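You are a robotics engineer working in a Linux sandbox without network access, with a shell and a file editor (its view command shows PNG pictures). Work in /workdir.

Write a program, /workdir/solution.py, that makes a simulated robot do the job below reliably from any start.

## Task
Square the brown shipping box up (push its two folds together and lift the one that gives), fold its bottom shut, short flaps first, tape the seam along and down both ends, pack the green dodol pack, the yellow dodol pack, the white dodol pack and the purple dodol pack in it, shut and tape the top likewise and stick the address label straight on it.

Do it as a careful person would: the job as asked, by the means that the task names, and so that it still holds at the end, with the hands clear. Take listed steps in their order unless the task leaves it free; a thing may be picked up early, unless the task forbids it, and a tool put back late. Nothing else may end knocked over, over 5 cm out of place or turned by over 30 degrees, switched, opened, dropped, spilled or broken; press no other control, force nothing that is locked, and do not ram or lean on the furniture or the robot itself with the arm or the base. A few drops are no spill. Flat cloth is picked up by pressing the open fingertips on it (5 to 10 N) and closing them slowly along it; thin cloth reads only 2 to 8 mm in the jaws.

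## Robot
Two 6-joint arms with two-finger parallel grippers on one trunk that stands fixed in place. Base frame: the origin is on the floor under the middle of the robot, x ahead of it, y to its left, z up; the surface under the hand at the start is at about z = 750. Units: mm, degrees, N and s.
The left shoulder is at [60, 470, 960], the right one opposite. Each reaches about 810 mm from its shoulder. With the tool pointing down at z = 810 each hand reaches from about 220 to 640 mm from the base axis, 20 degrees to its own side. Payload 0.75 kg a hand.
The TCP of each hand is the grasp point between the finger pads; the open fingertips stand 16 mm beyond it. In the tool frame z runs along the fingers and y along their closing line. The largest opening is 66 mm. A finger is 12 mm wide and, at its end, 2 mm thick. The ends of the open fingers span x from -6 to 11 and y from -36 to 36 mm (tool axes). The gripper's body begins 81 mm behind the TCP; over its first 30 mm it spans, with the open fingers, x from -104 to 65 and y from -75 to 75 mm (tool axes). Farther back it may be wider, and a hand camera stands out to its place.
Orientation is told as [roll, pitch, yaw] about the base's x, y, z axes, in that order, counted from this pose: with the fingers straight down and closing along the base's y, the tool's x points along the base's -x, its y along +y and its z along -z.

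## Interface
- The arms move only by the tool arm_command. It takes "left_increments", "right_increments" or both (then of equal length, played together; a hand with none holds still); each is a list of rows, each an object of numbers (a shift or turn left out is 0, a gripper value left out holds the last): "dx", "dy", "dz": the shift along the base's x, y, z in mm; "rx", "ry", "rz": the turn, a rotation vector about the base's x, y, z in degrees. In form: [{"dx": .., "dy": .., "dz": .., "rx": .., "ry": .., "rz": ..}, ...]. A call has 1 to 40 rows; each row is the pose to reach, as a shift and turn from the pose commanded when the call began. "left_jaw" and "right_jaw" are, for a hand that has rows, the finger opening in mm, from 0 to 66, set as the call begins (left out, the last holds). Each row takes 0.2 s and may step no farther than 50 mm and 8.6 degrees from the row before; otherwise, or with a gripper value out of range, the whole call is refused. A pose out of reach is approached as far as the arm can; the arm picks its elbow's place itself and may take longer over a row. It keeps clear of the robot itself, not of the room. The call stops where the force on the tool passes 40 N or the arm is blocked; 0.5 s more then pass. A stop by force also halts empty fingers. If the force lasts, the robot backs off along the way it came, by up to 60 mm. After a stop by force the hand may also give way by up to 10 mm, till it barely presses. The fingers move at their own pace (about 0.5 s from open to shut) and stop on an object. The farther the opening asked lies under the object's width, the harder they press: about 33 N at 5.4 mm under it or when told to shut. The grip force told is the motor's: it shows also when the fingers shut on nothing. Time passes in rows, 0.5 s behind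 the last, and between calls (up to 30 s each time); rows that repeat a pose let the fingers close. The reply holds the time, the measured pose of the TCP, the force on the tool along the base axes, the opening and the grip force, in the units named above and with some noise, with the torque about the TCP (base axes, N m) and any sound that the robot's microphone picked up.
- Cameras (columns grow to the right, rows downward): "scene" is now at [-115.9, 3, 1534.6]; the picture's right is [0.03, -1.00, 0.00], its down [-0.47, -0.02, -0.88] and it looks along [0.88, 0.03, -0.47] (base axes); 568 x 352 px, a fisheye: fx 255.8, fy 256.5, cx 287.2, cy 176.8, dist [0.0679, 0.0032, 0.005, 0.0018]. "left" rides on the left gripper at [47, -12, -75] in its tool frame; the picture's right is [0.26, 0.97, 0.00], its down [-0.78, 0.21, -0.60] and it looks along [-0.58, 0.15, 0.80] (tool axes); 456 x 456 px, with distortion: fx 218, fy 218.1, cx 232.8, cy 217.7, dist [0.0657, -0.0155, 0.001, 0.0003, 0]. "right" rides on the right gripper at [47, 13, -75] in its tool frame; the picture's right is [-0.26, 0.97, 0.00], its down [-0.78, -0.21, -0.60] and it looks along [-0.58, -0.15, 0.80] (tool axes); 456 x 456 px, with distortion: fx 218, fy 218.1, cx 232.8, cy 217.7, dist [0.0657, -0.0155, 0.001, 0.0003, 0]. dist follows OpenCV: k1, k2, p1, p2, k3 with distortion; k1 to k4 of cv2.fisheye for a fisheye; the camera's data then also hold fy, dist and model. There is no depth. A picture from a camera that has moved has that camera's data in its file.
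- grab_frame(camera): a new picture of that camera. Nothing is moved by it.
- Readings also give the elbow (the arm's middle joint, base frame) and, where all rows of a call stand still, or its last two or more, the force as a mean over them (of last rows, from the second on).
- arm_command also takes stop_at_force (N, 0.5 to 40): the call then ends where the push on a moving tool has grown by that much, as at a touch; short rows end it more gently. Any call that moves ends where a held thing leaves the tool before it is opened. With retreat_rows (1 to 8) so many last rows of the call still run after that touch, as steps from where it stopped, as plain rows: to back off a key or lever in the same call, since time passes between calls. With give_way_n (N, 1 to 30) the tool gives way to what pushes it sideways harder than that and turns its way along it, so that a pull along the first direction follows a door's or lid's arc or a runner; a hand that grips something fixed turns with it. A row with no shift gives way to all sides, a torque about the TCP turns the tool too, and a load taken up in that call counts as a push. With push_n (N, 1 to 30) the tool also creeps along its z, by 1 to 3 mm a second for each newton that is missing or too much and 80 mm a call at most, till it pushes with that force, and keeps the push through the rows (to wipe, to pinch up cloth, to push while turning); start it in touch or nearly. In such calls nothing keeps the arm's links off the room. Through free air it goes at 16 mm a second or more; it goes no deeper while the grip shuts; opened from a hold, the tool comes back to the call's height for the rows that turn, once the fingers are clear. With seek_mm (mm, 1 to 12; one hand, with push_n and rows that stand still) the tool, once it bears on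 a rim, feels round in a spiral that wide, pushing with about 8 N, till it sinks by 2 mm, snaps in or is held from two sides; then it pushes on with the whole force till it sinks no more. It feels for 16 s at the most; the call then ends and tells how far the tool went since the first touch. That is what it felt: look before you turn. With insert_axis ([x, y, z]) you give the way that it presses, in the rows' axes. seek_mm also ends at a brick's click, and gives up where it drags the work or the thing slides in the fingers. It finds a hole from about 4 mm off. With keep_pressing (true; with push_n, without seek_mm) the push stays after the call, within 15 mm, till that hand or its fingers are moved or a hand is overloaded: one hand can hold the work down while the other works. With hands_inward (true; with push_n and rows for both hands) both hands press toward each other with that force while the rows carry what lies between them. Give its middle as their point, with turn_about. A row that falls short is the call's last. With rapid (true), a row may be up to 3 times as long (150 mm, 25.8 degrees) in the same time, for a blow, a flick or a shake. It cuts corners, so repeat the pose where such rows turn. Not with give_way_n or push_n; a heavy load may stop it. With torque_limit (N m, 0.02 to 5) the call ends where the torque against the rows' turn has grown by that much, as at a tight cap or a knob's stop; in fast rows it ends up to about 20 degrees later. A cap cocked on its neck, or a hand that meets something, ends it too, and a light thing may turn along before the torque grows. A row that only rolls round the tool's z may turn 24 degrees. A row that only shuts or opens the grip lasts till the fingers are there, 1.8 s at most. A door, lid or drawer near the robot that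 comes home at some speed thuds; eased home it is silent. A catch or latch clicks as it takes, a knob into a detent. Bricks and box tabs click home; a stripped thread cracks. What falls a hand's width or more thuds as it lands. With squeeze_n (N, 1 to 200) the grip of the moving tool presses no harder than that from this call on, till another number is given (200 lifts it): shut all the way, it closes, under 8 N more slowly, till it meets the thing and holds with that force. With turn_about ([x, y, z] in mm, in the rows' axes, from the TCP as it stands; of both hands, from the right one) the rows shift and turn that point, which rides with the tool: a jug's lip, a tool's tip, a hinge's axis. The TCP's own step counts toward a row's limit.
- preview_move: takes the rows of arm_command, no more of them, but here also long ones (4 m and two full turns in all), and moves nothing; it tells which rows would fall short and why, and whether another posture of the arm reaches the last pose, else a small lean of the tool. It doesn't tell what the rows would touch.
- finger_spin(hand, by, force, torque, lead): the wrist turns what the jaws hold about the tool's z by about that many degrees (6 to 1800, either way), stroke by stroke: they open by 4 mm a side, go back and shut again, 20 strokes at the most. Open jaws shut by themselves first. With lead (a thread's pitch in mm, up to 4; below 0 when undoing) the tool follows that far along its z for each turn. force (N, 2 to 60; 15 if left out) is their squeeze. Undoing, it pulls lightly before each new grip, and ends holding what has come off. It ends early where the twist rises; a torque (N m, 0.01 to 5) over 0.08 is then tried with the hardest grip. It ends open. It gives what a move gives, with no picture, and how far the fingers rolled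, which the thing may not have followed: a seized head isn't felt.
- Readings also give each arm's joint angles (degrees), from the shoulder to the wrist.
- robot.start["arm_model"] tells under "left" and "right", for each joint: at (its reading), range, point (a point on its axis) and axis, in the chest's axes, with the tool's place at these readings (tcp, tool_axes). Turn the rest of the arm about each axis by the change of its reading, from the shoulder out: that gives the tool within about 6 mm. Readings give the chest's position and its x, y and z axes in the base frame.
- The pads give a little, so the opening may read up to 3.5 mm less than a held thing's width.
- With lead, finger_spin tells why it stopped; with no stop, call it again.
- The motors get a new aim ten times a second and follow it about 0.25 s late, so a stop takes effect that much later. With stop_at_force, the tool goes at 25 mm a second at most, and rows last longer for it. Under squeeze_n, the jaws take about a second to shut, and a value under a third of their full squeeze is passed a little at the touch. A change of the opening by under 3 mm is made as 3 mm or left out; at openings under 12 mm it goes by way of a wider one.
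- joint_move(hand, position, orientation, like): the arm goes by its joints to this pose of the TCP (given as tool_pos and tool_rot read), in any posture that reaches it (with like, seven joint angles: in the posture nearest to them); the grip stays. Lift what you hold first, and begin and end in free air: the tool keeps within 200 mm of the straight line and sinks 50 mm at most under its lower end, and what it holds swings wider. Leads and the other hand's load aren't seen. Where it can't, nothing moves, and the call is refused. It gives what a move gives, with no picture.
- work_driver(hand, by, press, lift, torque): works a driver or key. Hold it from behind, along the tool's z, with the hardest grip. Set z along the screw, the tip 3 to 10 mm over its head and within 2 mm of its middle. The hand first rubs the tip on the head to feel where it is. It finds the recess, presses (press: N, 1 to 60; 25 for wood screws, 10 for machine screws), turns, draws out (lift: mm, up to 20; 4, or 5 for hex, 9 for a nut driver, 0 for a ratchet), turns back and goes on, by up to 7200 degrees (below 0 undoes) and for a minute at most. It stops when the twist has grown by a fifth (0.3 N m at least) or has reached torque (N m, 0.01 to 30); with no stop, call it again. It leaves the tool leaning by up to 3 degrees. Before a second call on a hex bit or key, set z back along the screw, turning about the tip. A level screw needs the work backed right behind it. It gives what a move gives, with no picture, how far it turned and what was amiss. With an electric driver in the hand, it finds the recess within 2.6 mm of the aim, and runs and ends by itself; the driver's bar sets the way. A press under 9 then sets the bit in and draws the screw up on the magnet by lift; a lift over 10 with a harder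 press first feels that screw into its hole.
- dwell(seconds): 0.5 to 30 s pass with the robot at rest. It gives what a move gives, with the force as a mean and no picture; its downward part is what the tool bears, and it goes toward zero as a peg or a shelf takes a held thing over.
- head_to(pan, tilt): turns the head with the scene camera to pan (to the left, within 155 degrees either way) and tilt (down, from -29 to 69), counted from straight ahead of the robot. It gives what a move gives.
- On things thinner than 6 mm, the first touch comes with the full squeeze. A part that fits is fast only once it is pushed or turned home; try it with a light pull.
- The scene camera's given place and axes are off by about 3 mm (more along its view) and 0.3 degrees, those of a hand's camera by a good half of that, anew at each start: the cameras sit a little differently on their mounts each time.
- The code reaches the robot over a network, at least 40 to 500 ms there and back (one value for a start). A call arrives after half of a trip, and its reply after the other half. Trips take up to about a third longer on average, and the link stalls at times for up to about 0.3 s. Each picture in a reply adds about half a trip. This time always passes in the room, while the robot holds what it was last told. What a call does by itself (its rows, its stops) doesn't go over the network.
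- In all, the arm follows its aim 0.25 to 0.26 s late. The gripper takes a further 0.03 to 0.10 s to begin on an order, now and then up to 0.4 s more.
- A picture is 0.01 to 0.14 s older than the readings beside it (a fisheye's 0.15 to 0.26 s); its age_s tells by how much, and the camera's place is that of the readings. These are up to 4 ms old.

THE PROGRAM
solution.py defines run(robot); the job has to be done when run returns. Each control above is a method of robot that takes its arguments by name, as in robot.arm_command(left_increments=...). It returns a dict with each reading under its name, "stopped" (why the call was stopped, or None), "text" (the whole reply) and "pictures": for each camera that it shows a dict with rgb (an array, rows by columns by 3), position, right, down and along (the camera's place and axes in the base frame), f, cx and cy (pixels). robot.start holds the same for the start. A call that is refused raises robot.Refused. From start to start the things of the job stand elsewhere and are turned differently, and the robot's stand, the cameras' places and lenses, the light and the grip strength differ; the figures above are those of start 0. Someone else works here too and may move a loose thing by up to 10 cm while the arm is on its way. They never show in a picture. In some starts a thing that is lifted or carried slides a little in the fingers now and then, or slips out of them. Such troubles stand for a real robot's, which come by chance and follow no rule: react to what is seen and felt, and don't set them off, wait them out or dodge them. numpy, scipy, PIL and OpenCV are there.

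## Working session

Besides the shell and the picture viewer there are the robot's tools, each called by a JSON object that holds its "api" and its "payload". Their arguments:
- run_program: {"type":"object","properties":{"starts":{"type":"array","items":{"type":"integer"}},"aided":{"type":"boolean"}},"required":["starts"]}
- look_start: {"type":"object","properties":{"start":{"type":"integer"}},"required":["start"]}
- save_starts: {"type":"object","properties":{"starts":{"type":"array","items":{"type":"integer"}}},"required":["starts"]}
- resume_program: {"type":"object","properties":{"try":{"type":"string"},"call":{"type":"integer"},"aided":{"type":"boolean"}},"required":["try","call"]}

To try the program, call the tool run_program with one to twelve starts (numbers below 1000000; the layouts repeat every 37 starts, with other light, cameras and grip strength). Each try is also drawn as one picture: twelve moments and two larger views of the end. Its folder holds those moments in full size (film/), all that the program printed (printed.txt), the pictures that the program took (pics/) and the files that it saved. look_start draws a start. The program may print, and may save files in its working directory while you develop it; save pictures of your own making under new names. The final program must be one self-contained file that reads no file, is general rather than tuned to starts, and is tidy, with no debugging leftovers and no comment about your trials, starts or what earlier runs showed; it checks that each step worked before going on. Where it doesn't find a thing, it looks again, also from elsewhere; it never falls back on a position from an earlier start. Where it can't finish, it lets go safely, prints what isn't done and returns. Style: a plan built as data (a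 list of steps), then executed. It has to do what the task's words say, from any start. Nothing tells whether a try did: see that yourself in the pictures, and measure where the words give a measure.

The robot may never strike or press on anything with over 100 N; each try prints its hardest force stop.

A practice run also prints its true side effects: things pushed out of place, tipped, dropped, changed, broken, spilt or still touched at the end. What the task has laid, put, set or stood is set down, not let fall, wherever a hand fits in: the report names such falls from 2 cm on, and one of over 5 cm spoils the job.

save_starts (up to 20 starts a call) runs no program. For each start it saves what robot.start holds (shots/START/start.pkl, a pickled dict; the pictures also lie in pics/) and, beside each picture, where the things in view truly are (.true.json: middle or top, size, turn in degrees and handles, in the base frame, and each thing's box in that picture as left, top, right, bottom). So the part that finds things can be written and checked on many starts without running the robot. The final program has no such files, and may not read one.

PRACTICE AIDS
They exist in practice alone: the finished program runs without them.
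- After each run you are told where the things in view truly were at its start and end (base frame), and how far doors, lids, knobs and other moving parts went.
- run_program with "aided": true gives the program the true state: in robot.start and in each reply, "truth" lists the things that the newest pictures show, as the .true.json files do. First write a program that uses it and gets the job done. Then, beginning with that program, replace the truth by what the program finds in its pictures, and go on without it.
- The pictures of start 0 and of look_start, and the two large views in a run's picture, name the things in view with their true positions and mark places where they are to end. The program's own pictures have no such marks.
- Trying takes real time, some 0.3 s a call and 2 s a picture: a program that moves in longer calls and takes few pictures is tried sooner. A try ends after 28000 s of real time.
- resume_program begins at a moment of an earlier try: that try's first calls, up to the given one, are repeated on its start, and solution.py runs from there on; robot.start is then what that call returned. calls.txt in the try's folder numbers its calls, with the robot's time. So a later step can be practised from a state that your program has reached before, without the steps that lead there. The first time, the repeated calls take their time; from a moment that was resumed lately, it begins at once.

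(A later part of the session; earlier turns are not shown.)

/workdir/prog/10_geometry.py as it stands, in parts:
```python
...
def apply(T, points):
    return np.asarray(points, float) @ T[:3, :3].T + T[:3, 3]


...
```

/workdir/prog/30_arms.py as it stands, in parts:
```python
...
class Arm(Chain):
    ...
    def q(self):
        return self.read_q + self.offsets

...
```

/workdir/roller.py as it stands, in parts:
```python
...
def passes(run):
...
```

```bash
cd /workdir && cat prog/30_arms.py; cat t7.py; cat bd.sh final.sh dryall.sh
```

```text
# ---------------------------------------------------------------- moving soft arms accurately

SAG = vec(1.0, 0.19, 0.10, 0.7, 0.4, 1.5)
FRICTION = vec(0.19, 0.62, 0.25, 0.24, 0.33, 0.30)
FRICTION_PER_LOAD = vec(0, 0.07, 0.11, 0, 0, 0)
ROW_KEYS = ("dx", "dy", "dz", "rx", "ry", "rz")
REST, WORKING = vec(-10, -15, 85, 0, 95, 0), vec(35, 20, 85, 0, 75, 35)
NO_LOAD = (0.0, np.zeros(3))
WIDE_OPEN = 66.0


class Arm(Chain):
    """One arm: its calibration, what it holds, what it was last told and the joint angles it truly has."""

    def __init__(self, hand, reply):
        super().__init__(hand)
        self.nominal, self.offsets, self.mount = Chain(hand), np.zeros(6), np.eye(4)
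        self.push, self.tip = np.zeros(3), TIP
        self.heading, self.bias = np.zeros(6), np.zeros((2, 6))
        self.read(reply)
        self.hold(None)
        self.told, self.aim_q = self.read_T, self.q

    def read(self, reply):
        R = Rotation.from_euler("xyz", reply[self.hand + "_tool_rot"], degrees=True).as_matrix()
        self.read_T = pose(R @ TOOL_DOWN, reply[self.hand + "_tool_pos"])
        self.read_q = self.solve_reading(self.read_T, np.delete(np.array(reply[self.hand + "_joint angles"], float), 2))
        self.opening = reply[self.hand + "_gripper_width"]
        self.pinches = self.opening > 0.5 and reply[self.hand + "_finger_force"] > 4

    def solve_reading(self, T, joints):
        q = self.nominal.nearest(T, joints)
        return q if q is not None and np.abs(q - joints).max() < 1.5 else joints

    def adjust(self, offsets, shift, mount):
        """Sets the calibration. The readings are about right in the middle of the work space, but for `shift`."""
        self.aim_q = self.aim_q + offsets - self.offsets
        self.offsets, self.mount = offsets, mount
        drift = self.nominal.tool(WORKING + offsets)[:3, 3] - self.nominal.tool(WORKING)[:3, 3]
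        self.shoulder = self.nominal.shoulder - drift + shift

    @property
    def q(self):
        return self.read_q + self.offsets

    @property
    def T(self):
        return self.tool(self.q)

    @property
    def aim(self):
        return self.tool(self.aim_q)

    def solids(self, q=None):
        T, elbow, wrist = self.forward(self.q if q is None else q)
        return hand_solids(self.opening).at(T) + link(elbow, wrist, 32) + link(self.shoulder, elbow, 36)

    def points(self):
        """Points of the hand and of what it holds, in the tool's frame."""
        return np.r_[hand_points(self.opening), self.held.points() if self.held else np.zeros((0, 3))]

    def hold(self, name, in_hand=None):
        """Notes what the hand holds, if anything, and its pose in the tool's frame."""
        self.holds, self.in_hand, self.held, self.load, self.width = name, in_hand, None, NO_LOAD, self.opening
        if name:
            self.held = SHAPES[name].at(in_hand)
            self.load = (MASSES.get(name, 0.0), self.held.middles[0])

    @property
    def has_hold(self):
        return abs(self.opening - self.width) < 5

    def best_path(self, paths, points, obstacles, needed):
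        """The path that keeps best clear of obstacles, limits and a straight wrist, and its first posture; or None."""
        found = []
        for rank, path in enumerate(paths):
            for course in self.courses(whole(path)):
                ease = min(15, *map(joint_margin, course)) + min(20, *(abs(q[4]) for q in course))
                found.append((ease - rank - np.abs(course[0] - self.aim_q).sum() / 50, path, course))
        best = (-math.inf, None)
        for ease, path, course in sorted(found, key=lambda option: -option[0]):
            if ease + 20 > best[0]:
                room = self.clearance(course, points, obstacles, needed)
                if room >= needed and ease + min(room, 20) > best[0]:
                    best = (ease + min(room, 20), (path, course[0]))
        return best[1]

    def order(self, q, push):
        """The pose to tell the robot so that the joints come to rest at q, sag and friction allowed for."""
        self.heading = np.clip(self.heading + 2.5 * (q - self.aim_q), -1, 1)
        self.aim_q, self.push = q, push
        torques = self.torques(q, self.load, push, self.tip)
        told = q - self.offsets - SAG * torques + self.heading * (FRICTION + FRICTION_PER_LOAD * np.abs(torques))
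        told += (self.bias[0] * (1 - self.heading) + self.bias[1] * (1 + self.heading)) / 2
        return self.nominal.tool(np.clip(told, JOINT_LOW - (0, 0, 3, 0, 0, 0) + 0.5, JOINT_HIGH - 0.5))

    def ways_out(self, q, obstacles, margin):
        """Straight moves from a posture into free air that come no nearer to anything; the shortest first."""
        T, points = self.tool(q), self.points()
        nearest = self.clearance([q], points, obstacles)
        found = [[]] if nearest >= margin else []
        home = unit((self.shoulder - T[:3, 3]) * (1, 1, 0))
        for back, up, homeward in ((0, 50, 0), (50, 0, 0), (0, 0, 60), (40, 60, 0), (0, 120, 0), (110, 0, 0),
                                   (0, 100, 70), (0, 200, 0), (0, 180, 140)):
            course = self.follow(along([T, shifted(backed(T, back), UP * up + home * homeward)], 15), q)
            if (course and self.clearance(course[-1:], points, obstacles) >= margin
                    and self.clearance(course, points, obstacles) >= min(nearest, margin) - 2):
                found.append(course)
        return found

    def free_course(self, goal, obstacles, margin):
        """Joint angles that lead to a posture clear of the obstacles, or None."""
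        start, points, rng = self.aim_q, self.points(), np.random.default_rng(0)
        outs, ins = self.ways_out(start, obstacles, margin), self.ways_out(goal, obstacles, margin)
        pairs = sorted(itertools.product(range(len(outs)), range(len(ins))), key=sum)
        tries = [(i, j, None) for i, j in pairs[:12]] + [(i, j, REST) for i, j in pairs[:6]]
        tries += [(i, j, None) for i, j in pairs[12:]]
        tries += [(*pairs[rng.integers(len(pairs))], (start + goal) / 2 + rng.normal((-10, -15, 0, 0, 0, 0), 25))
                  for _ in range(150 if pairs else 0)]
        for i, j, via in tries:
            if via is not None and joint_margin(via) < 3:
                continue
            stops = [([start] + outs[i])[-1]] + ([] if via is None else [via]) + [([goal] + ins[j])[-1]]
            middle = [q for a, b in zip(stops, stops[1:]) for q in joint_line(a, b)]
            if self.clearance(middle[1::2] + middle[::2], points, obstacles, margin - 1) >= margin - 1:
                return outs[i] + middle + ([goal] + ins[j])[-2::-1]
        return None


def joint_line(a, b):
    """Closely spaced joint angles from one posture to another."""
    turn = np.abs(b - a)
    steps = max(turn @ vec(11, 10, 8, 3.5, 3.5, 1.5) / 45, turn[3:].sum() / 9, 1)
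    return list(np.linspace(a, b, math.ceil(steps) + 1)[1:])


class Body:
    """Both arms, moved in true coordinates."""

    def __init__(self, robot):
        self.robot, self.reply = robot, robot.start
        self.arms = {hand: Arm(hand, robot.start) for hand in SIDE}
        self.sounds = []

    def __getitem__(self, hand):
        return self.arms[hand]

    def call(self, name, **arguments):
        try:
            self.reply = getattr(self.robot, name)(**arguments)
        except self.robot.Refused as refusal:
            raise Failed(f"the robot refused a move: {refusal}") from None
        for arm in self.arms.values():
            arm.read(self.reply)
        self.sounds += re.findall(r"\w+", " ".join(re.findall(r"heard:(.*)", self.reply["text"])))
        return self.reply["stopped"]

    def wait(self, seconds):
        for left in np.arange(seconds, 0, -30.0):
            self.call("dwell", seconds=min(left, 30))

    def send(self, told, jaws=None, **options):
        """Plays told poses. After a stop the arms take their place as their aim, and the move counts as failed."""
        rows = spaced({h: self[h].told for h in told}, told, 48, 8.3)
        for k in range(0, len(next(iter(rows.values()))), 40):
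            arguments = dict(options, **{h + "_jaw": float(opening) for h, opening in (jaws or {}).items()})
            for hand, places in rows.items():
                A, poses = self[hand].told, [T for T, _ in places[k:k + 40]]
                arguments[hand + "_increments"] = [
                    dict(zip(ROW_KEYS, map(float, np.r_[B[:3, 3] - A[:3, 3], rotvec(B[:3, :3] @ A[:3, :3].T)])))
                    for B in poses]
                self[hand].told = poses[-1]
            stopped = self.call("arm_command", **arguments)
            stopped = stopped or next(iter(re.findall(r"the arm would meet [^;]*|out of reach", self.reply["text"])[-1:]), None)
            if stopped:
                for hand in rows:
                    self.swing(hand, self[hand].q)
                raise Failed(f"a move was stopped: {stopped}")

    def go(self, paths, jaws=None, step=36.0, turn=7.0, hold=0, **options):
        """Moves one or both hands along straight lines through the given places."""
        rows = spaced({h: (self[h].aim, self[h].push) for h in paths}, paths, step, turn)
        rows = {h: places + places[-1:] * hold for h, places in rows.items()}
        solved = {h: self[h].follow([T for T, _ in places], self[h].aim_q, 1) for h, places in rows.items()}
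        for hand, course in solved.items():
            if course is None:
                raise Failed(f"the {hand} hand cannot follow a path to {rows[hand][-1][0][:3, 3].round()}")
        self.send({h: [self[h].order(q, push) for q, (_, push) in zip(solved[h], rows[h])] for h in rows},
                  jaws, **options)

    def play(self, paths, *legs, **options):
        """Moves one or both hands along these legs of their paths."""
        self.go({hand: [place for leg in legs for place in path[leg]] for hand, path in paths.items()}, **options)

    def play_till(self, paths, leg, sound, times=1):
        """Moves along a leg place by place, till a sound has been heard so many times more; tells if it has."""
        enough = self.sounds.count(sound) + times
        for places in zip(*(path[leg] for path in paths.values())):
            if self.sounds.count(sound) < enough:
                self.go({hand: [place] for hand, place in zip(paths, places)}, step=4, turn=3)
        return self.sounds.count(sound) >= enough

    def arrived(self, tolerance):
        """Whether both hands, in touch with something, got where they were sent."""
        return all(gap(arm.T, arm.aim)[0] < tolerance for arm in self.arms.values())

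    def grip(self, hand, opening, squeeze=200):
        self.send({hand: [self[hand].told] * 2}, {hand: opening}, squeeze_n=squeeze)
        return self[hand].opening

    def swing(self, hand, q):
        """Goes by the joints; this also makes the told pose known exactly."""
        arm = self[hand]
        arm.aim_q = arm.q
        arm.told = arm.order(q, np.zeros(3))
        angles = Rotation.from_matrix(arm.told[:3, :3] @ TOOL_DOWN).as_euler("xyz", degrees=True)
        return self.call("joint_move", hand=hand, position=arm.told[:3, 3].tolist(), orientation=angles.tolist(),
                         like=np.insert(q, 2, 0).tolist())

    def travel(self, hand, goal, obstacles):
        """Takes a hand through free air to a posture."""
        arm, other = self[hand], self[OTHER[hand]]
        obstacles = obstacles + other.solids().grown(8) + (other.held.at(other.T) if other.held else NOTHING)
        for margin in (25, 12):
            course = arm.free_course(goal, obstacles, margin)
            if course:
                break
        else:
            raise Failed(f"no free way for the {hand} hand to {arm.tool(goal)[:3, 3].round()}")
        # Rows cannot lead through a straight wrist, so that part goes by the joints, a few steps at a time.
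        straight = [min(abs(a[4]), abs(b[4])) < 9 or a[4] * b[4] < 0 for a, b in zip([arm.aim_q] + course, course)]
        for by_joints, part in itertools.groupby(zip(straight, course), key=lambda pair: pair[0]):
            part = [q for _, q in part]
            if not by_joints:
                self.send({hand: [arm.order(q, np.zeros(3)) for q in part]})
            elif any(self.swing(hand, q) for q in part[::-4][::-1]):
                self.swing(hand, arm.q)
                raise Failed(f"the {hand} hand was stopped on its way")
        self.settle(hand)

    def settle(self, *hands):
        """After a move in free air: learns from what error remains, for the moves to come."""
        for hand in hands:
            arm = self[hand]
            for _ in range(2):
                if gap(arm.T, arm.aim)[0] > 6:
                    self.wait(0.8)
            if gap(arm.T, arm.aim)[0] > 14 or np.abs(arm.aim_q - arm.q).max() > 25:
                self.swing(hand, arm.q)
                raise Failed(f"the {hand} hand did not get to its place")
            arm.bias += 0.5 * np.clip(arm.aim_q - arm.q, -0.5, 0.5) * [arm.heading < -0.8, arm.heading > 0.8]


from roller import *
for run in sorted(sum((glob.glob('runs/'+a+'*') for a in sys.argv[1:]),[])):
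    run=run[5:]
    for p in passes(run):
        P=[(apply(G,(141,-48,0)),h,r) for i,G,h,r in p if G is not None]
        if len(P)<8: continue
        top=int(P[0][2]['right_tool_pos'][2]<1060)
        far=' '.join('%.0f%s'%(-x[2],h) for x,h,r in P if x[0]>115 and x[2]<0)
        near=' '.join('%.0f%s'%(-x[2],h)+('(j%.1f)'%r['right_gripper_width'])*(k==0) for k,(x,h,r) in enumerate([q for q in P if -140<q[0][0]<-118]))
        print(run[1:3]+'_'+run[9:],'bt'[top],far,'|',sum(h.count('r') for x,h,r in P if x[0]>=-118),'|',near)
#!/bin/bash
# dev build: bd.sh FIRST UPTO [run whose state FIRST is loaded] [extra file]
cd /workdir
{ cat prog/[0-8]*.py prog/90_*.py prog/95_debug.py prog/96_devrun.py
  echo; echo "FIRST, UPTO, VERBOSE, TRIES = $1, $2, ${V:-1}, ${T:-2}"
  if [ -n "$3" ] && [ "$3" != - ]; then printf 'STATE = "/workdir/runs/%s/state%02d.pkl"\n' $3 ${S:-$1}; else echo "STATE = None"; fi
  [ -n "$4" ] && cat $4; } > solution.py
python3 -m py_compile solution.py && echo built; if [ -n "$3" ] && [ "$3" != - ]; then python3 at.py $3 ${S:-$1}; fi
#!/bin/bash
cd /workdir; cat prog/[0-8]*.py prog/90_*.py | python3 -c "
import sys; print(sys.stdin.read().rstrip())" > solution.py; python3 -m py_compile solution.py && wc -l solution.py
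#!/bin/bash
cd /workdir; export OMP_NUM_THREADS=1 OPENBLAS_NUM_THREADS=1
python3 dry.py $1 $(seq 0 2 36) > v/d0.txt 2>&1 & python3 dry.py $1 $(seq 1 2 35) > v/d1.txt 2>&1; wait; sort -n v/d0.txt v/d1.txt > v/dry.txt
```

```bash
cd /workdir && python3 t7.py 100 099 2>&1 | cut -c1-220; cat dry.py
```

```text
Traceback (most recent call last):
  File "/workdir/t7.py", line 4, in <module>
    for p in passes(run):
             ~~~~~~^^^^^
  File "/workdir/roller.py", line 5, in passes
    w=World(Recorder(Replay(run))); load_state(w,f'/workdir/runs/{run}/state06.pkl' if os.path.exists(f'/workdir/runs/{run}/state06.pkl') else sorted(glob.glob(f'/workdir/runs/{run}/state*.pkl'))[0]); TRUTH.clear()
                                                                                                                                               ~~~~~~~~~~~~~~~~~~~~~~~~~~~~~~~~~~~~~~~~~~~~~~~~~~~~^^^
IndexError: list index out of range
#!/usr/bin/env python3
# dry.py STARTS...: runs the plan on a purely kinematic robot; things are where the program takes them to be
import sys; sys.path.insert(0,'/workdir')
import warnings; warnings.simplefilter("ignore")
import dev
from dev import *
exec(compile(open('/workdir/prog/90_run.py').read(),'90_run.py','exec'),vars(dev))
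class Fake:
    class Refused(Exception): pass
    def __init__(s,n):
        r=pickle.load(open('/workdir/shots/%d/start.pkl'%n,'rb'))
        s.state=dict(r,stopped=None,text=''); s.start=dict(s.state); s.calls=0
        A={h:Arm(h,r) for h in SIDE}; s.C={h:Chain(h) for h in SIDE}
        s.T={h:A[h].read_T for h in SIDE}; s.q={h:A[h].read_q for h in SIDE}; s.world=None
    def out(s,dt):
        s.state['time_s']+=dt; s.calls+=1
        for h in SIDE:
            q=s.world[h].aim_q; T=s.C[h].tool(q)
            s.state[h+'_tool_pos']=list(T[:3,3]); s.state[h+'_tool_rot']=list(Rotation.from_matrix(T[:3,:3]@TOOL_DOWN).as_euler('xyz',degrees=True)); s.state[h+'_joint angles']=list(np.insert(q,2,0))
        return dict(s.state)
    def arm_command(s,**a):
        for h in SIDE:
            if h+'_jaw' in a:
                f=sys._getframe(4).f_code.co_name
                s.state[h+'_gripper_width']=a[h+'_jaw'] or {'take_pack':47.4,'take_gun':21.7,'carry_box':3}.get(f,0)
        return s.out(0.7+0.2*max(len(a.get(h+'_increments',[])) for h in SIDE))
    def joint_move(s,**a): return s.out(2)
    def head_to(s,**a): return s.out(1)
    def dwell(s,seconds): return s.out(seconds)
class Blind(World):
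    def look(s,c): return None
    def find(s,name,*v): return s.places[name]
    def find_box(s,*v,like=()):
        if like: s.box=like[0]
        return s.box
    def find_in_hand(s,*a): pass
    def in_place(s,*a): return True
dev.tape_shows=lambda *a: True; dev.share_of=lambda *a: 1.0; dev.fit_edges=lambda v,m,g,*a: (g,np.array([[50,50]]))
def table(n):
    L=layout(n); t=things(n)
    f=L['feeder'][:3,3]; ys=[L[c][1,3] for c in PACK_COLOURS]
    return TABLES.get(n%37,(230 if L['flat'][0,3]<465 else 278, max(ys)+50))
TABLES=json.load(open('/workdir/tables.json')) if os.path.exists('/workdir/tables.json') else {}
TABLES={int(k):v for k,v in TABLES.items()}
def world_for(n,seed=None):
    L=layout(n); near,left=table(n)[:2]
    if 'gun' not in L: g=table(n)[2:]; L['gun']=level(g[0],g[1],750,g[2])
    f=Fake(n%37); w=Blind(f); f.world=w
    for h in SIDE: w.swing(h,REST)
    w.box=Box('lying',L.pop('flat'),2.0); w.places=L; w.near_edge=near
    x,y=BENCH_MAP[...,0],BENCH_MAP[...,1]; g=L['gun']
    bare=np.uint8((x>near)&(y<left)&(y>g[1,3]-(70))&(x<near+440))
    w.bare=cv2.distanceTransform(bare,cv2.DIST_L2,5)*MAP_PITCH
    w.walls=STAND+block("wall",(near+BENCH_DEPTH,-1500,700),(1200,900,1100))
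    return w
if __name__=='__main__':
    log=[]
    def wrapf(name,fmt):
        g=getattr(dev,name)
        def h(*a,**k): log.append(fmt(*a,**k)); return g(*a,**k)
        setattr(dev,name,h)
    P=lambda T:'%.0f,%.0f,%.0f'%(T[0,3],T[1,3],yaw_of(T))
    wrapf('put_pack',lambda w,h,p:'%s:%s'%(h[0],w[h].holds[0]))
    pl=dev.plan_labelling
    def pl2(w,b,s):
        r=pl(w,b,s)
        if r and not s: log.append('label %s %.0f %+.0f'%(r[0],atan(r[1][1,2],r[1][0,2]),r[1][2,1]))
        return r
    dev.plan_labelling=pl2
    wrapf('slide_pack',lambda w,n,g:'slide %s %s>%s'%(n,P(w.places[n]),P(g)))
    wrapf('slide_box',lambda w,g,p:'%s %s>%s'%(''.join(h[0] for h in p).upper(),P(w.box.place),P(g)))
    args=sys.argv[1:]; upto=None
    if args[0].startswith('-'): upto=int(args.pop(0)[1:])
    for n in (range(37) if args==['all'] else map(int,args)):
        w=world_for(n); log.clear(); t=time.time()
        for i,(name,*acts) in list(enumerate(dev.PLAN))[1:upto]:
            try: [a(w) for a in acts if a is not dev.calibrate]
            except Failed as e: log.append('FAILED %s: %s'%(name,e)); break
            if i==1: log.append('st %.0f,%.0f'%tuple(w.station[:2,3]))
            if i==3: log.append('sq '+P(w.box.place))
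        print(n,*log,'t%.0f cpu%.0f'%(w.reply['time_s'],time.time()-t),flush=True)
```

```bash
cd /workdir && ls runs | tail -20; python3 t7.py 100 2>&1 | cut -c1-220; cat roller.py
```

```text
091_start24
091_start25
091_start26
091_start27
091_start28
092_start21
093_start24
094_start24
095_start24
096_start21
097_start21
098_start21
099_start21
100_start29
100_start30
100_start31
100_start32
100_start33
100_start34
100_start35
00_29 b 28 34r 36 40 43r | 14 | 24rr(j23.2) 24 25 38 38 43r 43 43S
00_29 t 28 34r 36 37 40 43r | 15 | 25rr(j23.4) 38r 40 40 44 46 49Sr 51 47S
00_30 b 31 36r 38 41r | 14 | 29rr(j23.9) 39 39r 39 40 40 47 50 53 56 59 56 57 55 47 47 47 47 43 42
00_30 b 34 37r 40 42r | 13 | 29rr(j23.9) 31 31 31 34 40r 50 47 47 46 45 45 42
00_30 t 31 36r 38 40 41r | 14 | 
00_31 b 33 38r 41r | 10 | 23S(j22.0) 25 39 43 45 48 51 54 57 62 65 62 66 47 43 43 42 42 40
00_31 b 32 37r 40 42r | 11 | 34Sr(j22.9) 37 39r 44 46 50 51 54 59 59 63 60 64 48 47 47 46 47S
00_32 b 29 33r 37 39 41r | 14 | 29rr(j23.2) 31 31 39r 46 44 43 42S
00_32 t 31 35r 38 38 39 45r | 14 | 33rr(j23.5) 41r 41 43 45 48Sr 54 50S
00_33 b 31 33r 34 38 42r | 10 | 16Sr(j21.8) 19r 30 33 36 40r 39 39 38 38 40S
00_33 b 29 33r 37 39 40 42r | 11 | 16Sr(j21.8) 26 34 37 42r 39 38 37 38S
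00_34 b 31 34r 37 39 40 42r | 14 | 30rr(j23.6) 32 34 35 43r 49 44 43 43 42 41S
00_34 t 30 33r 36 38 39 42r | 14 | 29rr(j23.4) 34 36 37 39r 48 46S
00_35 b 28r 32 34 38 41r | 14 | 19rr(j21.8) 23 33 37 39 43r 41 40 39 39 39 38S
00_35 t 29 33r 34 37 40 42r | 14 | 21rr(j22.1) 33 36 38 42r 47 47S
"""roller.py RUN [pass]: the true roller in the true lid's frame through the tape passes"""
from dev import *
def passes(run):
    log=records(run); TRUTH.clear(); out=[]; on=False; w=None
    w=World(Recorder(Replay(run))); load_state(w,f'/workdir/runs/{run}/state06.pkl' if os.path.exists(f'/workdir/runs/{run}/state06.pkl') else sorted(glob.glob(f'/workdir/runs/{run}/state*.pkl'))[0]); TRUTH.clear()
    w['right'].in_hand=GUN_SETTLED
    for i,(n,a,r) in enumerate(log):
        TRUTH.update({x["name"].replace("brown shipping box","box"):dict(x,call=i) for x in r.get("truth",[])})
        if n!='arm_command' or 'right_gripper_width' not in r: continue
        held=19<r['right_gripper_width']<26 and r['right_tool_pos'][2]>900 and r['right_tool_pos'][1]>-200
        if held:
            if not on: out.append([])
            for x in w.arms.values(): x.read(r)
            t=true_box(); g=TRUTH.get('red tape gun')
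            h=''.join({'rip':'r','snap':'S'}.get(x,'?') for x in re.findall(r"\w+"," ".join(re.findall(r"heard:(.*)",r["text"]))))
            if t is None or g is None or g['call']!=i: out[-1].append((i,None,h,r)); on=held; continue
            lid=level(*t[0][:2,3],t[0][2,3]+51.5,wrap(yaw_of(t[0])+26,180)-26)
            G=inv(lid)@true_gun(w)
            out[-1].append((i,G,h,r))
        on=held
    return out
if __name__=='__main__':
    for k,p in enumerate(passes(sys.argv[1])):
        if len(sys.argv)>2 and str(k) not in sys.argv[2]: continue
        print('pass',k,'grip %.0f'%p[0][3]['right_finger_force'],' '.join('%d:'%i*(j%5==0)+('?' if G is None else '(%.0f,%.0f,%.0f j%.1f)'%(*apply(G,(141,-48,0)),r['right_gripper_width']))+h for j,(i,G,h,r) in enumerate(p[:int(os.environ.get('N',99))])))
```

```bash
cd /workdir && cat > t9.py <<'E'
from roller import *
rows=[]
for run in sorted(sum((glob.glob('runs/'+a+'*') for a in sys.argv[1:]),[])):
    run=run[5:]
    for p in passes(run):
        P=[(apply(G,(141,-48,0)),h,r) for i,G,h,r in p if G is not None]
        if len(P)<8: continue
        top=int(P[0][2]['right_tool_pos'][2]<1060)
        near=[q for q in P if -140<q[0][0]<-118][:7]
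        print(run[1:3]+'_'+run[9:],'bt'[top],' '.join('%.0f%s/j%.1f/z%.0f'%(-x[2],h,r['right_gripper_width'],r['right_tool_pos'][2]) for x,h,r in near))
E
python3 t9.py 100 2>&1 | cut -c1-220
```

```text
00_29 b 24rr/j23.2/z1020 24/j23.2/z1020 25/j23.2/z1019 38/j23.2/z1006 38/j23.2/z1005 43r/j23.2/z1001 43/j23.0/z1035
00_29 t 25rr/j23.4/z942 38r/j23.8/z930 40/j23.8/z930 40/j23.8/z930 44/j23.8/z926 46/j23.8/z923 49Sr/j23.8/z921
00_30 b 29rr/j23.9/z1022 39/j25.3/z1021 39r/j25.1/z1021 39/j25.1/z1021 40/j25.3/z1021 40/j25.3/z1020 47/j25.3/z1014
00_30 b 29rr/j23.9/z1022 31/j23.9/z1020 31/j23.9/z1020 31/j23.9/z1020 34/j23.9/z1019 40r/j23.9/z1013 50/j23.8/z1034
00_30 t 
00_31 b 23S/j22.0/z1024 25/j22.0/z1024 39/j22.3/z1010 43/j22.3/z1005 45/j22.3/z1003 48/j22.3/z1000 51/j22.3/z998
00_31 b 34Sr/j22.9/z1021 37/j22.9/z1020 39r/j22.9/z1016 44/j22.9/z1012 46/j22.9/z1010 50/j22.9/z1007 51/j22.9/z1004
00_32 b 29rr/j23.2/z1025 31/j23.2/z1023 31/j23.2/z1022 39r/j23.2/z1014 46/j23.0/z1038 44/j23.0/z1065 43/j23.0/z1070
00_32 t 33rr/j23.5/z943 41r/j23.8/z937 41/j23.8/z937 43/j23.8/z937 45/j24.1/z933 48Sr/j24.1/z930 54/j24.1/z956
00_33 b 16Sr/j21.8/z1014 19r/j21.8/z1012 30/j21.8/z1002 33/j21.8/z999 36/j21.8/z996 40r/j21.8/z992 39/j21.8/z1028
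00_33 b 16Sr/j21.8/z1016 26/j21.8/z1012 34/j21.8/z1002 37/j21.8/z1000 42r/j21.8/z996 39/j22.1/z1032 38/j22.1/z1059
00_34 b 30rr/j23.6/z1022 32/j23.6/z1021 34/j23.6/z1020 35/j23.6/z1018 43r/j23.6/z1010 49/j23.6/z1036 44/j23.4/z1064
00_34 t 29rr/j23.4/z942 34/j23.4/z939 36/j23.4/z938 37/j23.4/z936 39r/j23.4/z934 48/j23.4/z957 46S/j23.4/z984
00_35 b 19rr/j21.8/z1017 23/j22.0/z1017 33/j22.0/z1007 37/j22.0/z1004 39/j22.0/z1001 43r/j22.0/z998 41/j22.0/z1032
00_35 t 21rr/j22.1/z940 33/j22.9/z934 36/j22.9/z931 38/j22.9/z929 42r/j22.9/z925 47/j22.7/z956 47S/j22.7/z981
```

```bash
cd /workdir && cat prog/20_shapes.py; cat prog/70_room.py
```

```text
# ---------------------------------------------------------------- shapes of the things and of the robot

class Solids:
    """Blocks and cylinders (round about their own z), each with middle, axes, half sizes and colour."""

    def __init__(self, middles, axes, sizes, colours, rounds=None):
        self.middles, self.axes = np.reshape(middles, (-1, 3)), np.reshape(axes, (-1, 3, 3))
        self.sizes, self.colours = np.reshape(sizes, (-1, 3)), list(colours)
        self.rounds = np.zeros(len(self.colours), bool) if rounds is None else np.array(rounds, bool)

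    def __add__(self, other):
        return Solids(np.r_[self.middles, other.middles], np.r_[self.axes, other.axes], np.r_[self.sizes, other.sizes],
                      self.colours + other.colours, np.r_[self.rounds, other.rounds])

    def __getitem__(self, index):
        return Solids(self.middles[index], self.axes[index], self.sizes[index], np.array(self.colours)[index],
                      self.rounds[index])

    def at(self, T):
        return Solids(apply(T, self.middles), T[:3, :3] @ self.axes, self.sizes, self.colours, self.rounds)

    def grown(self, by):
        return Solids(self.middles, self.axes, self.sizes + by, self.colours, self.rounds)

    def place(self, index, local):
        """Points given as fractions of the half sizes of the solids `index`."""
        return self.middles[index] + np.einsum("nij,nj->ni", self.axes[index], local * self.sizes[index])

    def points(self, pitch=16.0):
        """Points all over the surfaces."""
        index, local = [], []
        for i, size in enumerate(self.sizes):
            grid = np.array(list(itertools.product(*(np.linspace(-1, 1, math.ceil(2 * s / pitch) + 1) for s in size))))
            grid = grid[np.abs(grid).max(1) == 1]
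            if self.rounds[i]:
                grid[:, :2] /= np.maximum(np.hypot(grid[:, 0], grid[:, 1]), 1)[:, None]
            index += [i] * len(grid)
            local.append(grid)
        return self.place(index, np.concatenate(local))

    def distance(self, points):
        """From each point to the nearest solid; below zero inside."""
        local = np.abs((points - self.middles[:, None]) @ self.axes)
        local[self.rounds, :, 0] = np.hypot(local[self.rounds, :, 0], local[self.rounds, :, 1])
        local[self.rounds, :, 1] = 0
        d = local - self.sizes[:, None]
        return (np.sqrt((np.maximum(d, 0) ** 2).sum(-1)) + np.minimum(d.max(-1), 0)).min(0, initial=np.inf)

    def clearance(self, points, enough=60.0):
        """The least distance of any of the points, counted up to `enough`."""
        low, high = points.min(0) - enough, points.max(0) + enough
        extent = np.einsum("pij,pj->pi", np.abs(self.axes), self.sizes)
        near = ((self.middles + extent > low) & (self.middles - extent < high)).all(1)
        return min(enough, self[near].distance(points).min()) if near.any() else enough

    def hits(self, origin, rays):
        """How far each ray goes till it meets each solid (rays by solids); infinite where it misses."""
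        o = ((origin - self.middles)[:, None] @ self.axes)
        d = rays @ self.axes
        d[np.abs(d) < 1e-9] = 1e-9
        a, b = (-self.sizes[:, None] - o) / d, (self.sizes[:, None] - o) / d
        near, far = np.minimum(a, b).max(-1), np.maximum(a, b).min(-1)
        for i in np.flatnonzero(self.rounds):
            slope, half = (d[i, :, :2] ** 2).sum(1), d[i, :, :2] @ o[i, 0, :2]
            root = half ** 2 - slope * (o[i, 0, :2] @ o[i, 0, :2] - self.sizes[i, 0] ** 2)
            near[i] = np.where(root > 0, np.maximum(near[i], (-half - np.sqrt(np.abs(root))) / slope), np.inf)
            far[i] = np.minimum(far[i], (-half + np.sqrt(np.abs(root))) / slope)
        return np.where((near <= far) & (near > 0), near, np.inf).T


def block(colour, low, high):
    return Solids(np.add(low, high) / 2, np.eye(3), np.subtract(high, low) / 2, [colour])


def cylinder(colour, x, y, radius, low, high):
    return Solids((x, y, (low + high) / 2), np.eye(3), (radius, radius, (high - low) / 2), [colour], [True])


def link(start, end, radius):
    axes = tool_axes(end - start, cross(end - start, vec(0.01, 0.02, 1)))
    return Solids((start + end) / 2, axes, (radius, radius, norm(end - start) / 2 + radius / 2), ["robot"], [True])


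NOTHING = Solids([], [], [], [])
BENCH_Z, DECK_Z, DECK_EDGE = 750.0, 834.0, 180.0
BENCH = block("bench", (220, -1500, 700), (1200, 900, BENCH_Z))
STAND = (block("deck", (-300, -620, 700), (DECK_EDGE, 620, DECK_Z)) + block("robot", (-300, -60, 700), (-190, 60, 1600))
         + cylinder("robot", 60, 470, 65, 800, 1000) + cylinder("robot", 60, -470, 65, 800, 1000))

# The hand, in the tool's frame. Its fingers taper to a thin tip.
TIP = vec(3.5, 0, 16)
HAND_BODY = (block("robot", (-30, -75, -105), (15, 75, -75)) + block("robot", (30, -34, -97), (65, 34, -68))
             + block("robot", (-104, -25, -140), (-40, 25, -81)) + block("robot", (-40, -35, -215), (35, 35, -105)))
HAND_BODY_POINTS = HAND_BODY.points()
FINGER_LEVELS = (16, 8, 0, -10, -20, -30, -42, -55, -68)
CAMERA_IN_TOOL = {hand: pose(tool_axes(vec(-0.58, 0.15 * s, 0.8), vec(-0.78, 0.21 * s, -0.6)), (47, -12.5 * s, -75))
                  for hand, s in SIDE.items()}


def finger_section(z):
    """Least x, greatest x and thickness of a finger at this z of the tool."""
    return (np.interp(-z, (-16, 52), (-4, -32)), np.interp(-z, (-16, 52), (11, 31)),
            np.interp(-z, (-16, 30, 55), (2, 20, 25)))


def hand_points(opening):
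    fingers = [(x, s * (opening / 2 + y), z) for z in FINGER_LEVELS for low, high, thick in [finger_section(z)]
               for x in np.linspace(low, high, 2 if z > 0 else 4) for y in (0, thick) for s in (-1, 1)]
    return np.r_[fingers, HAND_BODY_POINTS]


def hand_solids(opening):
    solids = HAND_BODY
    for outer, inner in zip(FINGER_LEVELS, FINGER_LEVELS[1:]):
        low, high, thick = finger_section(inner)
        solids = (solids + block("robot", (low, opening / 2, inner), (high, opening / 2 + thick, outer))
                  + block("robot", (low, -opening / 2 - thick, inner), (high, -opening / 2, outer)))
    return solids


# The box: four walls and eight flaps. Standing, its x runs along the seam, away from the robot.
LENGTH, WIDTH, BOARD, FLAP, SLOT = 220.0, 160.0, 3.5, 81.0, 3.0
RIGHT, NEAR, LEFT, FAR = range(4)
HALF_HEIGHT, OUTWARD = vec(48, 44, 48, 44), np.array([-Y, -X, Y, X])
OPEN, SHUT = np.zeros(4), np.full(4, 90.0)


def box_solids(square, lower, upper):
    """The box about its middle. `square` is 90 once it is squared up; a flap is at 0 in line with its wall."""
    across, outward = vec(-cos(square), sin(square), 0), vec(sin(square), cos(square), 0)
    normal = np.array([-Y, -outward, Y, outward])
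    middle = np.array([-across * WIDTH, -X * LENGTH, across * WIDTH, X * LENGTH]) / 2 + normal * BOARD / 2
    lengthwise, up = np.array([X, across, X, across]), np.tile(UP, (4, 1))
    half, thin = vec(LENGTH, WIDTH, LENGTH, WIDTH) / 2, np.full(4, BOARD / 2)
    middles, axes, sizes = [middle], [np.stack([lengthwise, up, normal], -1)], [np.c_[half, HALF_HEIGHT, thin]]
    for flaps, sign in ((lower, -1), (upper, 1)):
        t = np.radians(flaps)[:, None]
        out, face = sign * up * np.cos(t) - normal * np.sin(t), normal * np.cos(t) + sign * up * np.sin(t)
        middles.append(middle + sign * up * HALF_HEIGHT[:, None] + out * FLAP / 2 + (face - normal) * BOARD / 2)
        axes.append(np.stack([lengthwise, out, face], -1))
        sizes.append(np.c_[half - SLOT, np.full(4, FLAP / 2), thin])
    return Solids(np.concatenate(middles), np.concatenate(axes), np.concatenate(sizes), ["card"] * 12)


class Box:
    """The box's stance ("lying", "bottom up" or "upright"), its place on the bench and how it is folded.

    Lying, the x of its place runs from the left fold to the right one; standing, `flaps` are the upper ones.
    """

    def __init__(self, stance, place, square=90.0, flaps=OPEN):
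        self.stance, self.place, self.square, self.flaps = stance, place, square, np.array(flaps, float)

    def but(self, **changes):
        return Box(**dict(vars(self), **changes))

    def bent(self, change):
        return self.but(square=self.square + change[0], flaps=self.flaps + change[1:])

    def sprung(self, walls, angles):
        """The box with the flaps of these walls at any of these angles."""
        choices = [angles if wall in walls else [angle] for wall, angle in enumerate(self.flaps)]
        return [self.but(flaps=flaps) for flaps in itertools.product(*choices)]

    @property
    def looseness(self):
        """How far the walls and the upper flaps may have moved unseen."""
        walls = self.stance != "upright" and self.square > 5 and self.flaps.min() < 70
        return 0.01 + np.r_[5 * walls, 8 * (self.flaps < 70) * (self.stance != "lying")]

    @property
    def frame(self):
        """Its middle in the frame of its place."""
        if self.stance == "lying":
            return pose(np.column_stack([-X, UP, Y]), UP * (BOARD + WIDTH / 2 * sin(self.square)))
        return pose(None, UP * (HALF_HEIGHT[0] + (FLAP if self.stance == "bottom up" else 2)))

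    @property
    def middle(self):
        return self.place @ self.frame

    @property
    def lid(self):
        """The middle of the upper face, once that is shut."""
        return raised(self.middle, HALF_HEIGHT[0] + BOARD)

    def body(self):
        return box_solids(self.square, SHUT if self.stance == "upright" else OPEN, self.flaps)

    def shape(self):
        return self.body().at(self.frame)

    def solids(self):
        return self.body().at(self.middle)


# A pack, the feeder and the gun have their frames on the bench under their middles; x is along the long side of a
# pack, into the feeder from its label's side, and toward the gun's roller.
PACK_SIZE = vec(85, 48, 36)
PACK_TOP = block("", (-36, -18, 36), (36, 18, 36.1)).points(5)
ON_ITS_SIDE = pose(rot(X, 90), (0, PACK_SIZE[2] / 2, PACK_SIZE[1] / 2))
PACK_COLOURS = ("green", "yellow", "white", "purple")
FEEDER = block("slate", (-45, -60, 0), (60, 60, 73.7)) + block("steel", (-58, -50, 70), (-45, 50, 74.4))
LABEL = block("white", (-45, -30, -0.2), (45, 30, 0.2))
LABEL_POINTS = LABEL.grown(vec(-6, -6, 0)).points(8)
LABEL_ON_FEEDER = pose(None, (-37, 0, 75))
GUN = (cylinder("red", 35.5, 8, 36, 5, 55) + cylinder("tape", 35.5, 8, 54.5, 5, 53)
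       + block("red", (-153, -28.8, 11), (-22, -7.2, 47)) + cylinder("black", 141, -50, 11, 4, 55)
       + block("steel", (-38, -38, 0), (130, 0, 3)) + block("steel", (85, -38, 0), (130, -22, 53)))
ROLLER, ROLL = vec(141, -50, 29), 1
GUN_STANCES = [GUN] + [GUN.at(pose(rot(Y, -pitch) @ rot(X, 90 * s), (0, 29 * s, height)))
                       for s, pitch, height in ((1, 6, 46), (-1, 21, 49), (-1, 4, 60), (-1, -12, 70))]
SHAPES = {colour: block(colour, PACK_SIZE * (-0.5, -0.5, 0), PACK_SIZE * (0.5, 0.5, 1)) for colour in PACK_COLOURS}
SHAPES.update(feeder=FEEDER + LABEL.at(LABEL_ON_FEEDER), gun=GUN, label=LABEL)
MASSES = dict(dict.fromkeys(PACK_COLOURS, 0.15), gun=0.4)


# ---------------------------------------------------------------- making room on the bench

# Places for the box at which both hands can do all their work.
STATIONS = [level(x, y, BENCH_Z, -26) for x, y in ((385, -40), (370, -45), (370, -60), (355, -65), (355, -90))]
FLARED = vec(-20, 0, -20, 0)
PACK_OPENING, PINCH_OPENING, GUN_OPENING, LABEL_OPENING, DAB_OPENING = 61.0, 40.0, 46.0, 24.0, 36.0
SQUARING_OPENINGS, SHORT_OPENINGS = {"left": 0.0, "right": WIDE_OPEN}, {"left": 30.0, "right": WIDE_OPEN}
LOOSENING_OPENINGS = [{"left": 0.0, "right": opening} for opening in (11.0, 7.0, 14.0, 4.0)]
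LOOSE, SQUARE = 9.0, 86.5
BOTH_OPEN = dict.fromkeys(SIDE, WIDE_OPEN)


def crosswise(station):
    """Where the box stands with a short flap toward each hand."""
    return level(station[0, 3] - 10, station[1, 3] - 30, BENCH_Z, -90)


def landing(station):
    return level(station[0, 3], station[1, 3] - 45, BENCH_Z, -120)


def swept(points, places):
    """The points near the bench that something passes on its way through these places."""
    cloud = np.concatenate([apply(T, points) for T in along(places, 20, 8)])
    return np.unique(np.round(cloud[cloud[:, 2] < BENCH_Z + 110] / 6) * 6, axis=0)


def box_zone(box, *places):
    return swept(box.shape().points(20), places)


def station_zone(station):
    """What the box and the hands pass, near the bench, from the box's standing up till it is packed."""
    box = Box("bottom up", station)
    return np.concatenate([box_zone(box, crosswise(station), station),
                           box_zone(Box("upright", station), landing(station), station)]
                          + [swept(hand_points(WIDE_OPEN), whole(flipping(box, landing(station), hand)[0]))
                             for hand in SIDE])


def choose_station(world):
    """Picks the first station at which the box, the hands and the gun keep clear of the feeder and the gun's place."""
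    gun = GUN.at(inv(GUN_GRASP)).points()
    for station in STATIONS:
        box = Box("upright", station, flaps=FLARED)
        zone = np.concatenate([station_zone(station), swept(gun, whole(taping(box, inv(GUN_GRASP))))]
                              + [swept(hand_points(WIDE_OPEN), whole(shutting_long(box, hand)[0])) for hand in SIDE])
        if world.things("box", *PACK_COLOURS).clearance(zone) > 22:
            world.station = station
            return
    raise Failed("there is no room on the bench to stand the box up")


def squaring_shift(world, box, spare):
    """How far the lying box has to go left while it is squared up; None where the hands lack room or reach."""
    fixed = world.things("box")

    def possible(hand, paths_for, opening, obstacles=fixed):
        farther = box.but(place=world[hand].farther(box.place, spare))
        return (any(world[hand].courses(whole(path), 4) for path in paths_for(farther))
                and world[hand].best_path(paths_for(box), hand_points(opening), obstacles, 5 + spare))

    if box.square < LOOSE and not all(possible(hand, lambda b: loosening(b, hand, opening), opening)
                                      for hand, opening in LOOSENING_OPENINGS[0].items()):
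        return None
    for shift in range(0, 126, 25):
        squared = Box("lying", box.place @ pose(None, -shift * X))
        if (fixed.clearance(box_zone(squared.but(square=50), box.place, squared.place)) > 5 + spare
                and all(possible(hand, lambda b: squaring(b, shift, hand), opening)
                        for hand, opening in SQUARING_OPENINGS.items())
                and world["right"].best_path(standing_up(squared, crosswise(world.station)),
                                             hand_points(PINCH_OPENING), world.bounds, 10 + spare)):
            return shift
    return None


def sliders(world, place, goal):
    """The paths of the hand, or for a turn of both hands, that can slide the box from place to goal; or None."""
    if abs(wrap(yaw_of(goal) - yaw_of(place))) > 1:
        choices = [{hand: functools.partial(steering, hand=hand) for hand in SIDE}]
    else:
        spots, force = [(x, 0, 11) for x in (-50, 50, -120, 120)], 11
        if world.box.stance != "lying":
            spots, force = [(x, 0, world.box.lid[2, 3] - BENCH_Z) for x in (0, -30)], 16
        choices = [{hand: functools.partial(sliding, spots=spots, force=force)} for hand in ("right", "left")]
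    obstacles = world.things("box") + world.bounds
    return next((choice for choice in choices if all(
        world[hand].best_path(paths(place, goal), hand_points(WIDE_OPEN), obstacles, 10)
        for hand, paths in choice.items())), None)


def next_place(world):
    """Where to slide the lying box next, on its way to a place at which it can be squared up."""
    here, fixed, outline = world.box.place, world.things("box"), world.box.shape().points(30)

    def room(*places):
        return fixed.clearance(np.concatenate([apply(place, outline) for place in places]))

    def fits(place, margin):
        points = apply(place, outline)
        return (place[0, 3] > world.near_edge + 95 and room(place) > margin
                and world.bare_round(points[points[:, 0] > world.near_edge + 10]).min() > 0)

    def passable(A, B):
        return room(*along([A, B], 25, 5)) > min(6, room(A) - 2) and sliders(world, A, B)

    def straightened(place):
        return level(*place[:3, 3], -90)

    goals = sorted((level(x, y, BENCH_Z, yaw_of(here)) for x in range(375, 481, 15) for y in range(-300, 41, 20)),
                   key=lambda goal: gap(here, goal)[0])
    # A slide is never exact, so a place with room and reach to spare is better.
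    for spare in (12, 6, 2):
        for goal in goals:
            if (fits(goal, 4 + spare) and squaring_shift(world, world.box.but(place=goal), spare) is not None
                    and passable(here, goal)):
                return goal
        if gap(here, straightened(here))[1] > 7:
            if passable(here, straightened(here)):
                return straightened(here)
            for goal in goals:
                farther = shifted(goal, vec(spare, -spare, 0))
                if (fits(goal, 4 + spare) and all(passable(T, straightened(T)) for T in (goal, farther))
                        and passable(here, goal)):
                    return goal
    raise Failed("the hands cannot get at the folds of the box")


def waiting_place(world, hand):
    """A free place on the robot's deck, where a pack can wait while the box needs the bench."""
    for y, x in itertools.product((80, 210), (60, -40)):
        place = level(x, y * SIDE[hand], DECK_Z, -90 * SIDE[hand])
        if world.things().clearance(SHAPES["white"].at(place).points()) > 20:
            return place
    raise Failed("there is no room to put a pack aside")


def plan_taking(world, names, grasps, goal_paths):
    """A pack, a hand and a grasp with which it can be taken and then brought along `goal_paths`; or None."""
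    for needed, hand, grasp, name in itertools.product((8, 4), SIDE, grasps, names):
        arm, place, obstacles = world[hand], world.places[name], world.things(name) + world.bounds
        if (any(arm.courses(whole(path)) for path in taking_pack(arm.farther(place, 7), grasp))
                and arm.best_path(taking_pack(place, grasp), hand_points(PACK_OPENING), obstacles, needed)
                and any(arm.courses(whole(path), 6) for path in goal_paths(hand, grasp))):
            return name, hand, grasp
    return None


def freer_place(world, name):
    """A place nearby, with more room round it, to which a pack can be drawn."""
    place, others, points = world.places[name], world.things(name), SHAPES[name].points()
    goals = [shifted(place, 55 * lean(bearing, 90)) for bearing in (180, 155, 205, 130, 230)]
    goals = [goal for goal in goals if world.bare_round(apply(goal, points)).min() > 10]
    if not goals:
        raise Failed(f"no hand can take the {name} pack")
    return max(goals, key=lambda goal: others.clearance(apply(goal, points), 40))


def plan_labelling(world, box, spare):
    """The hand and the grasp with which the label can be taken and laid on this box; or None."""
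    feeder, fixed, points = world.places["feeder"], world.things("box"), hand_points(LABEL_OPENING)
    for slant, hand, side in itertools.product((0, -20, 20, -35, 35), SIDE, (1, -1)):
        arm, helper, grasp = world[hand], world[OTHER[hand]], label_grasp(slant, side)
        laying = laying_label(box, grasp)
        if (arm.best_path([taking_label(feeder, grasp)], points, box.solids() + world.bounds, 8 + spare)
                and arm.courses(whole(laying), 9) and arm.best_path([laying], points, fixed + world.bounds, 8 + spare)
                and helper.best_path(dabbing(box.lid @ LABEL_SPOT, LABEL_DABS[:1]), hand_points(DAB_OPENING),
                                     fixed + hand_solids(LABEL_OPENING).at(laying["ease"][0]), 12)):
            return hand, grasp
    return None


def labelling_place(world):
    """The nearest place for the shut box at which the label can be brought onto it."""
    here, fixed, outline = world.box.place, world.things("box"), world.box.shape().points(40)
    goals = [shifted(here, (x, y, 0)) for x in range(-40, 41, 20) for y in range(-200, 201, 20)]
    for goal in sorted(goals, key=lambda goal: gap(here, goal)[0]):
        way = np.concatenate([apply(place, outline) for place in along([blend(here, goal, 0.3), goal])])
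        if (fixed.clearance(way) > 20 and world.bare_round(apply(goal, outline)).min() > 0
                and plan_labelling(world, world.box.but(place=goal), 10) and sliders(world, here, goal)):
            return goal
    raise Failed("neither hand can bring the label onto the box")
```

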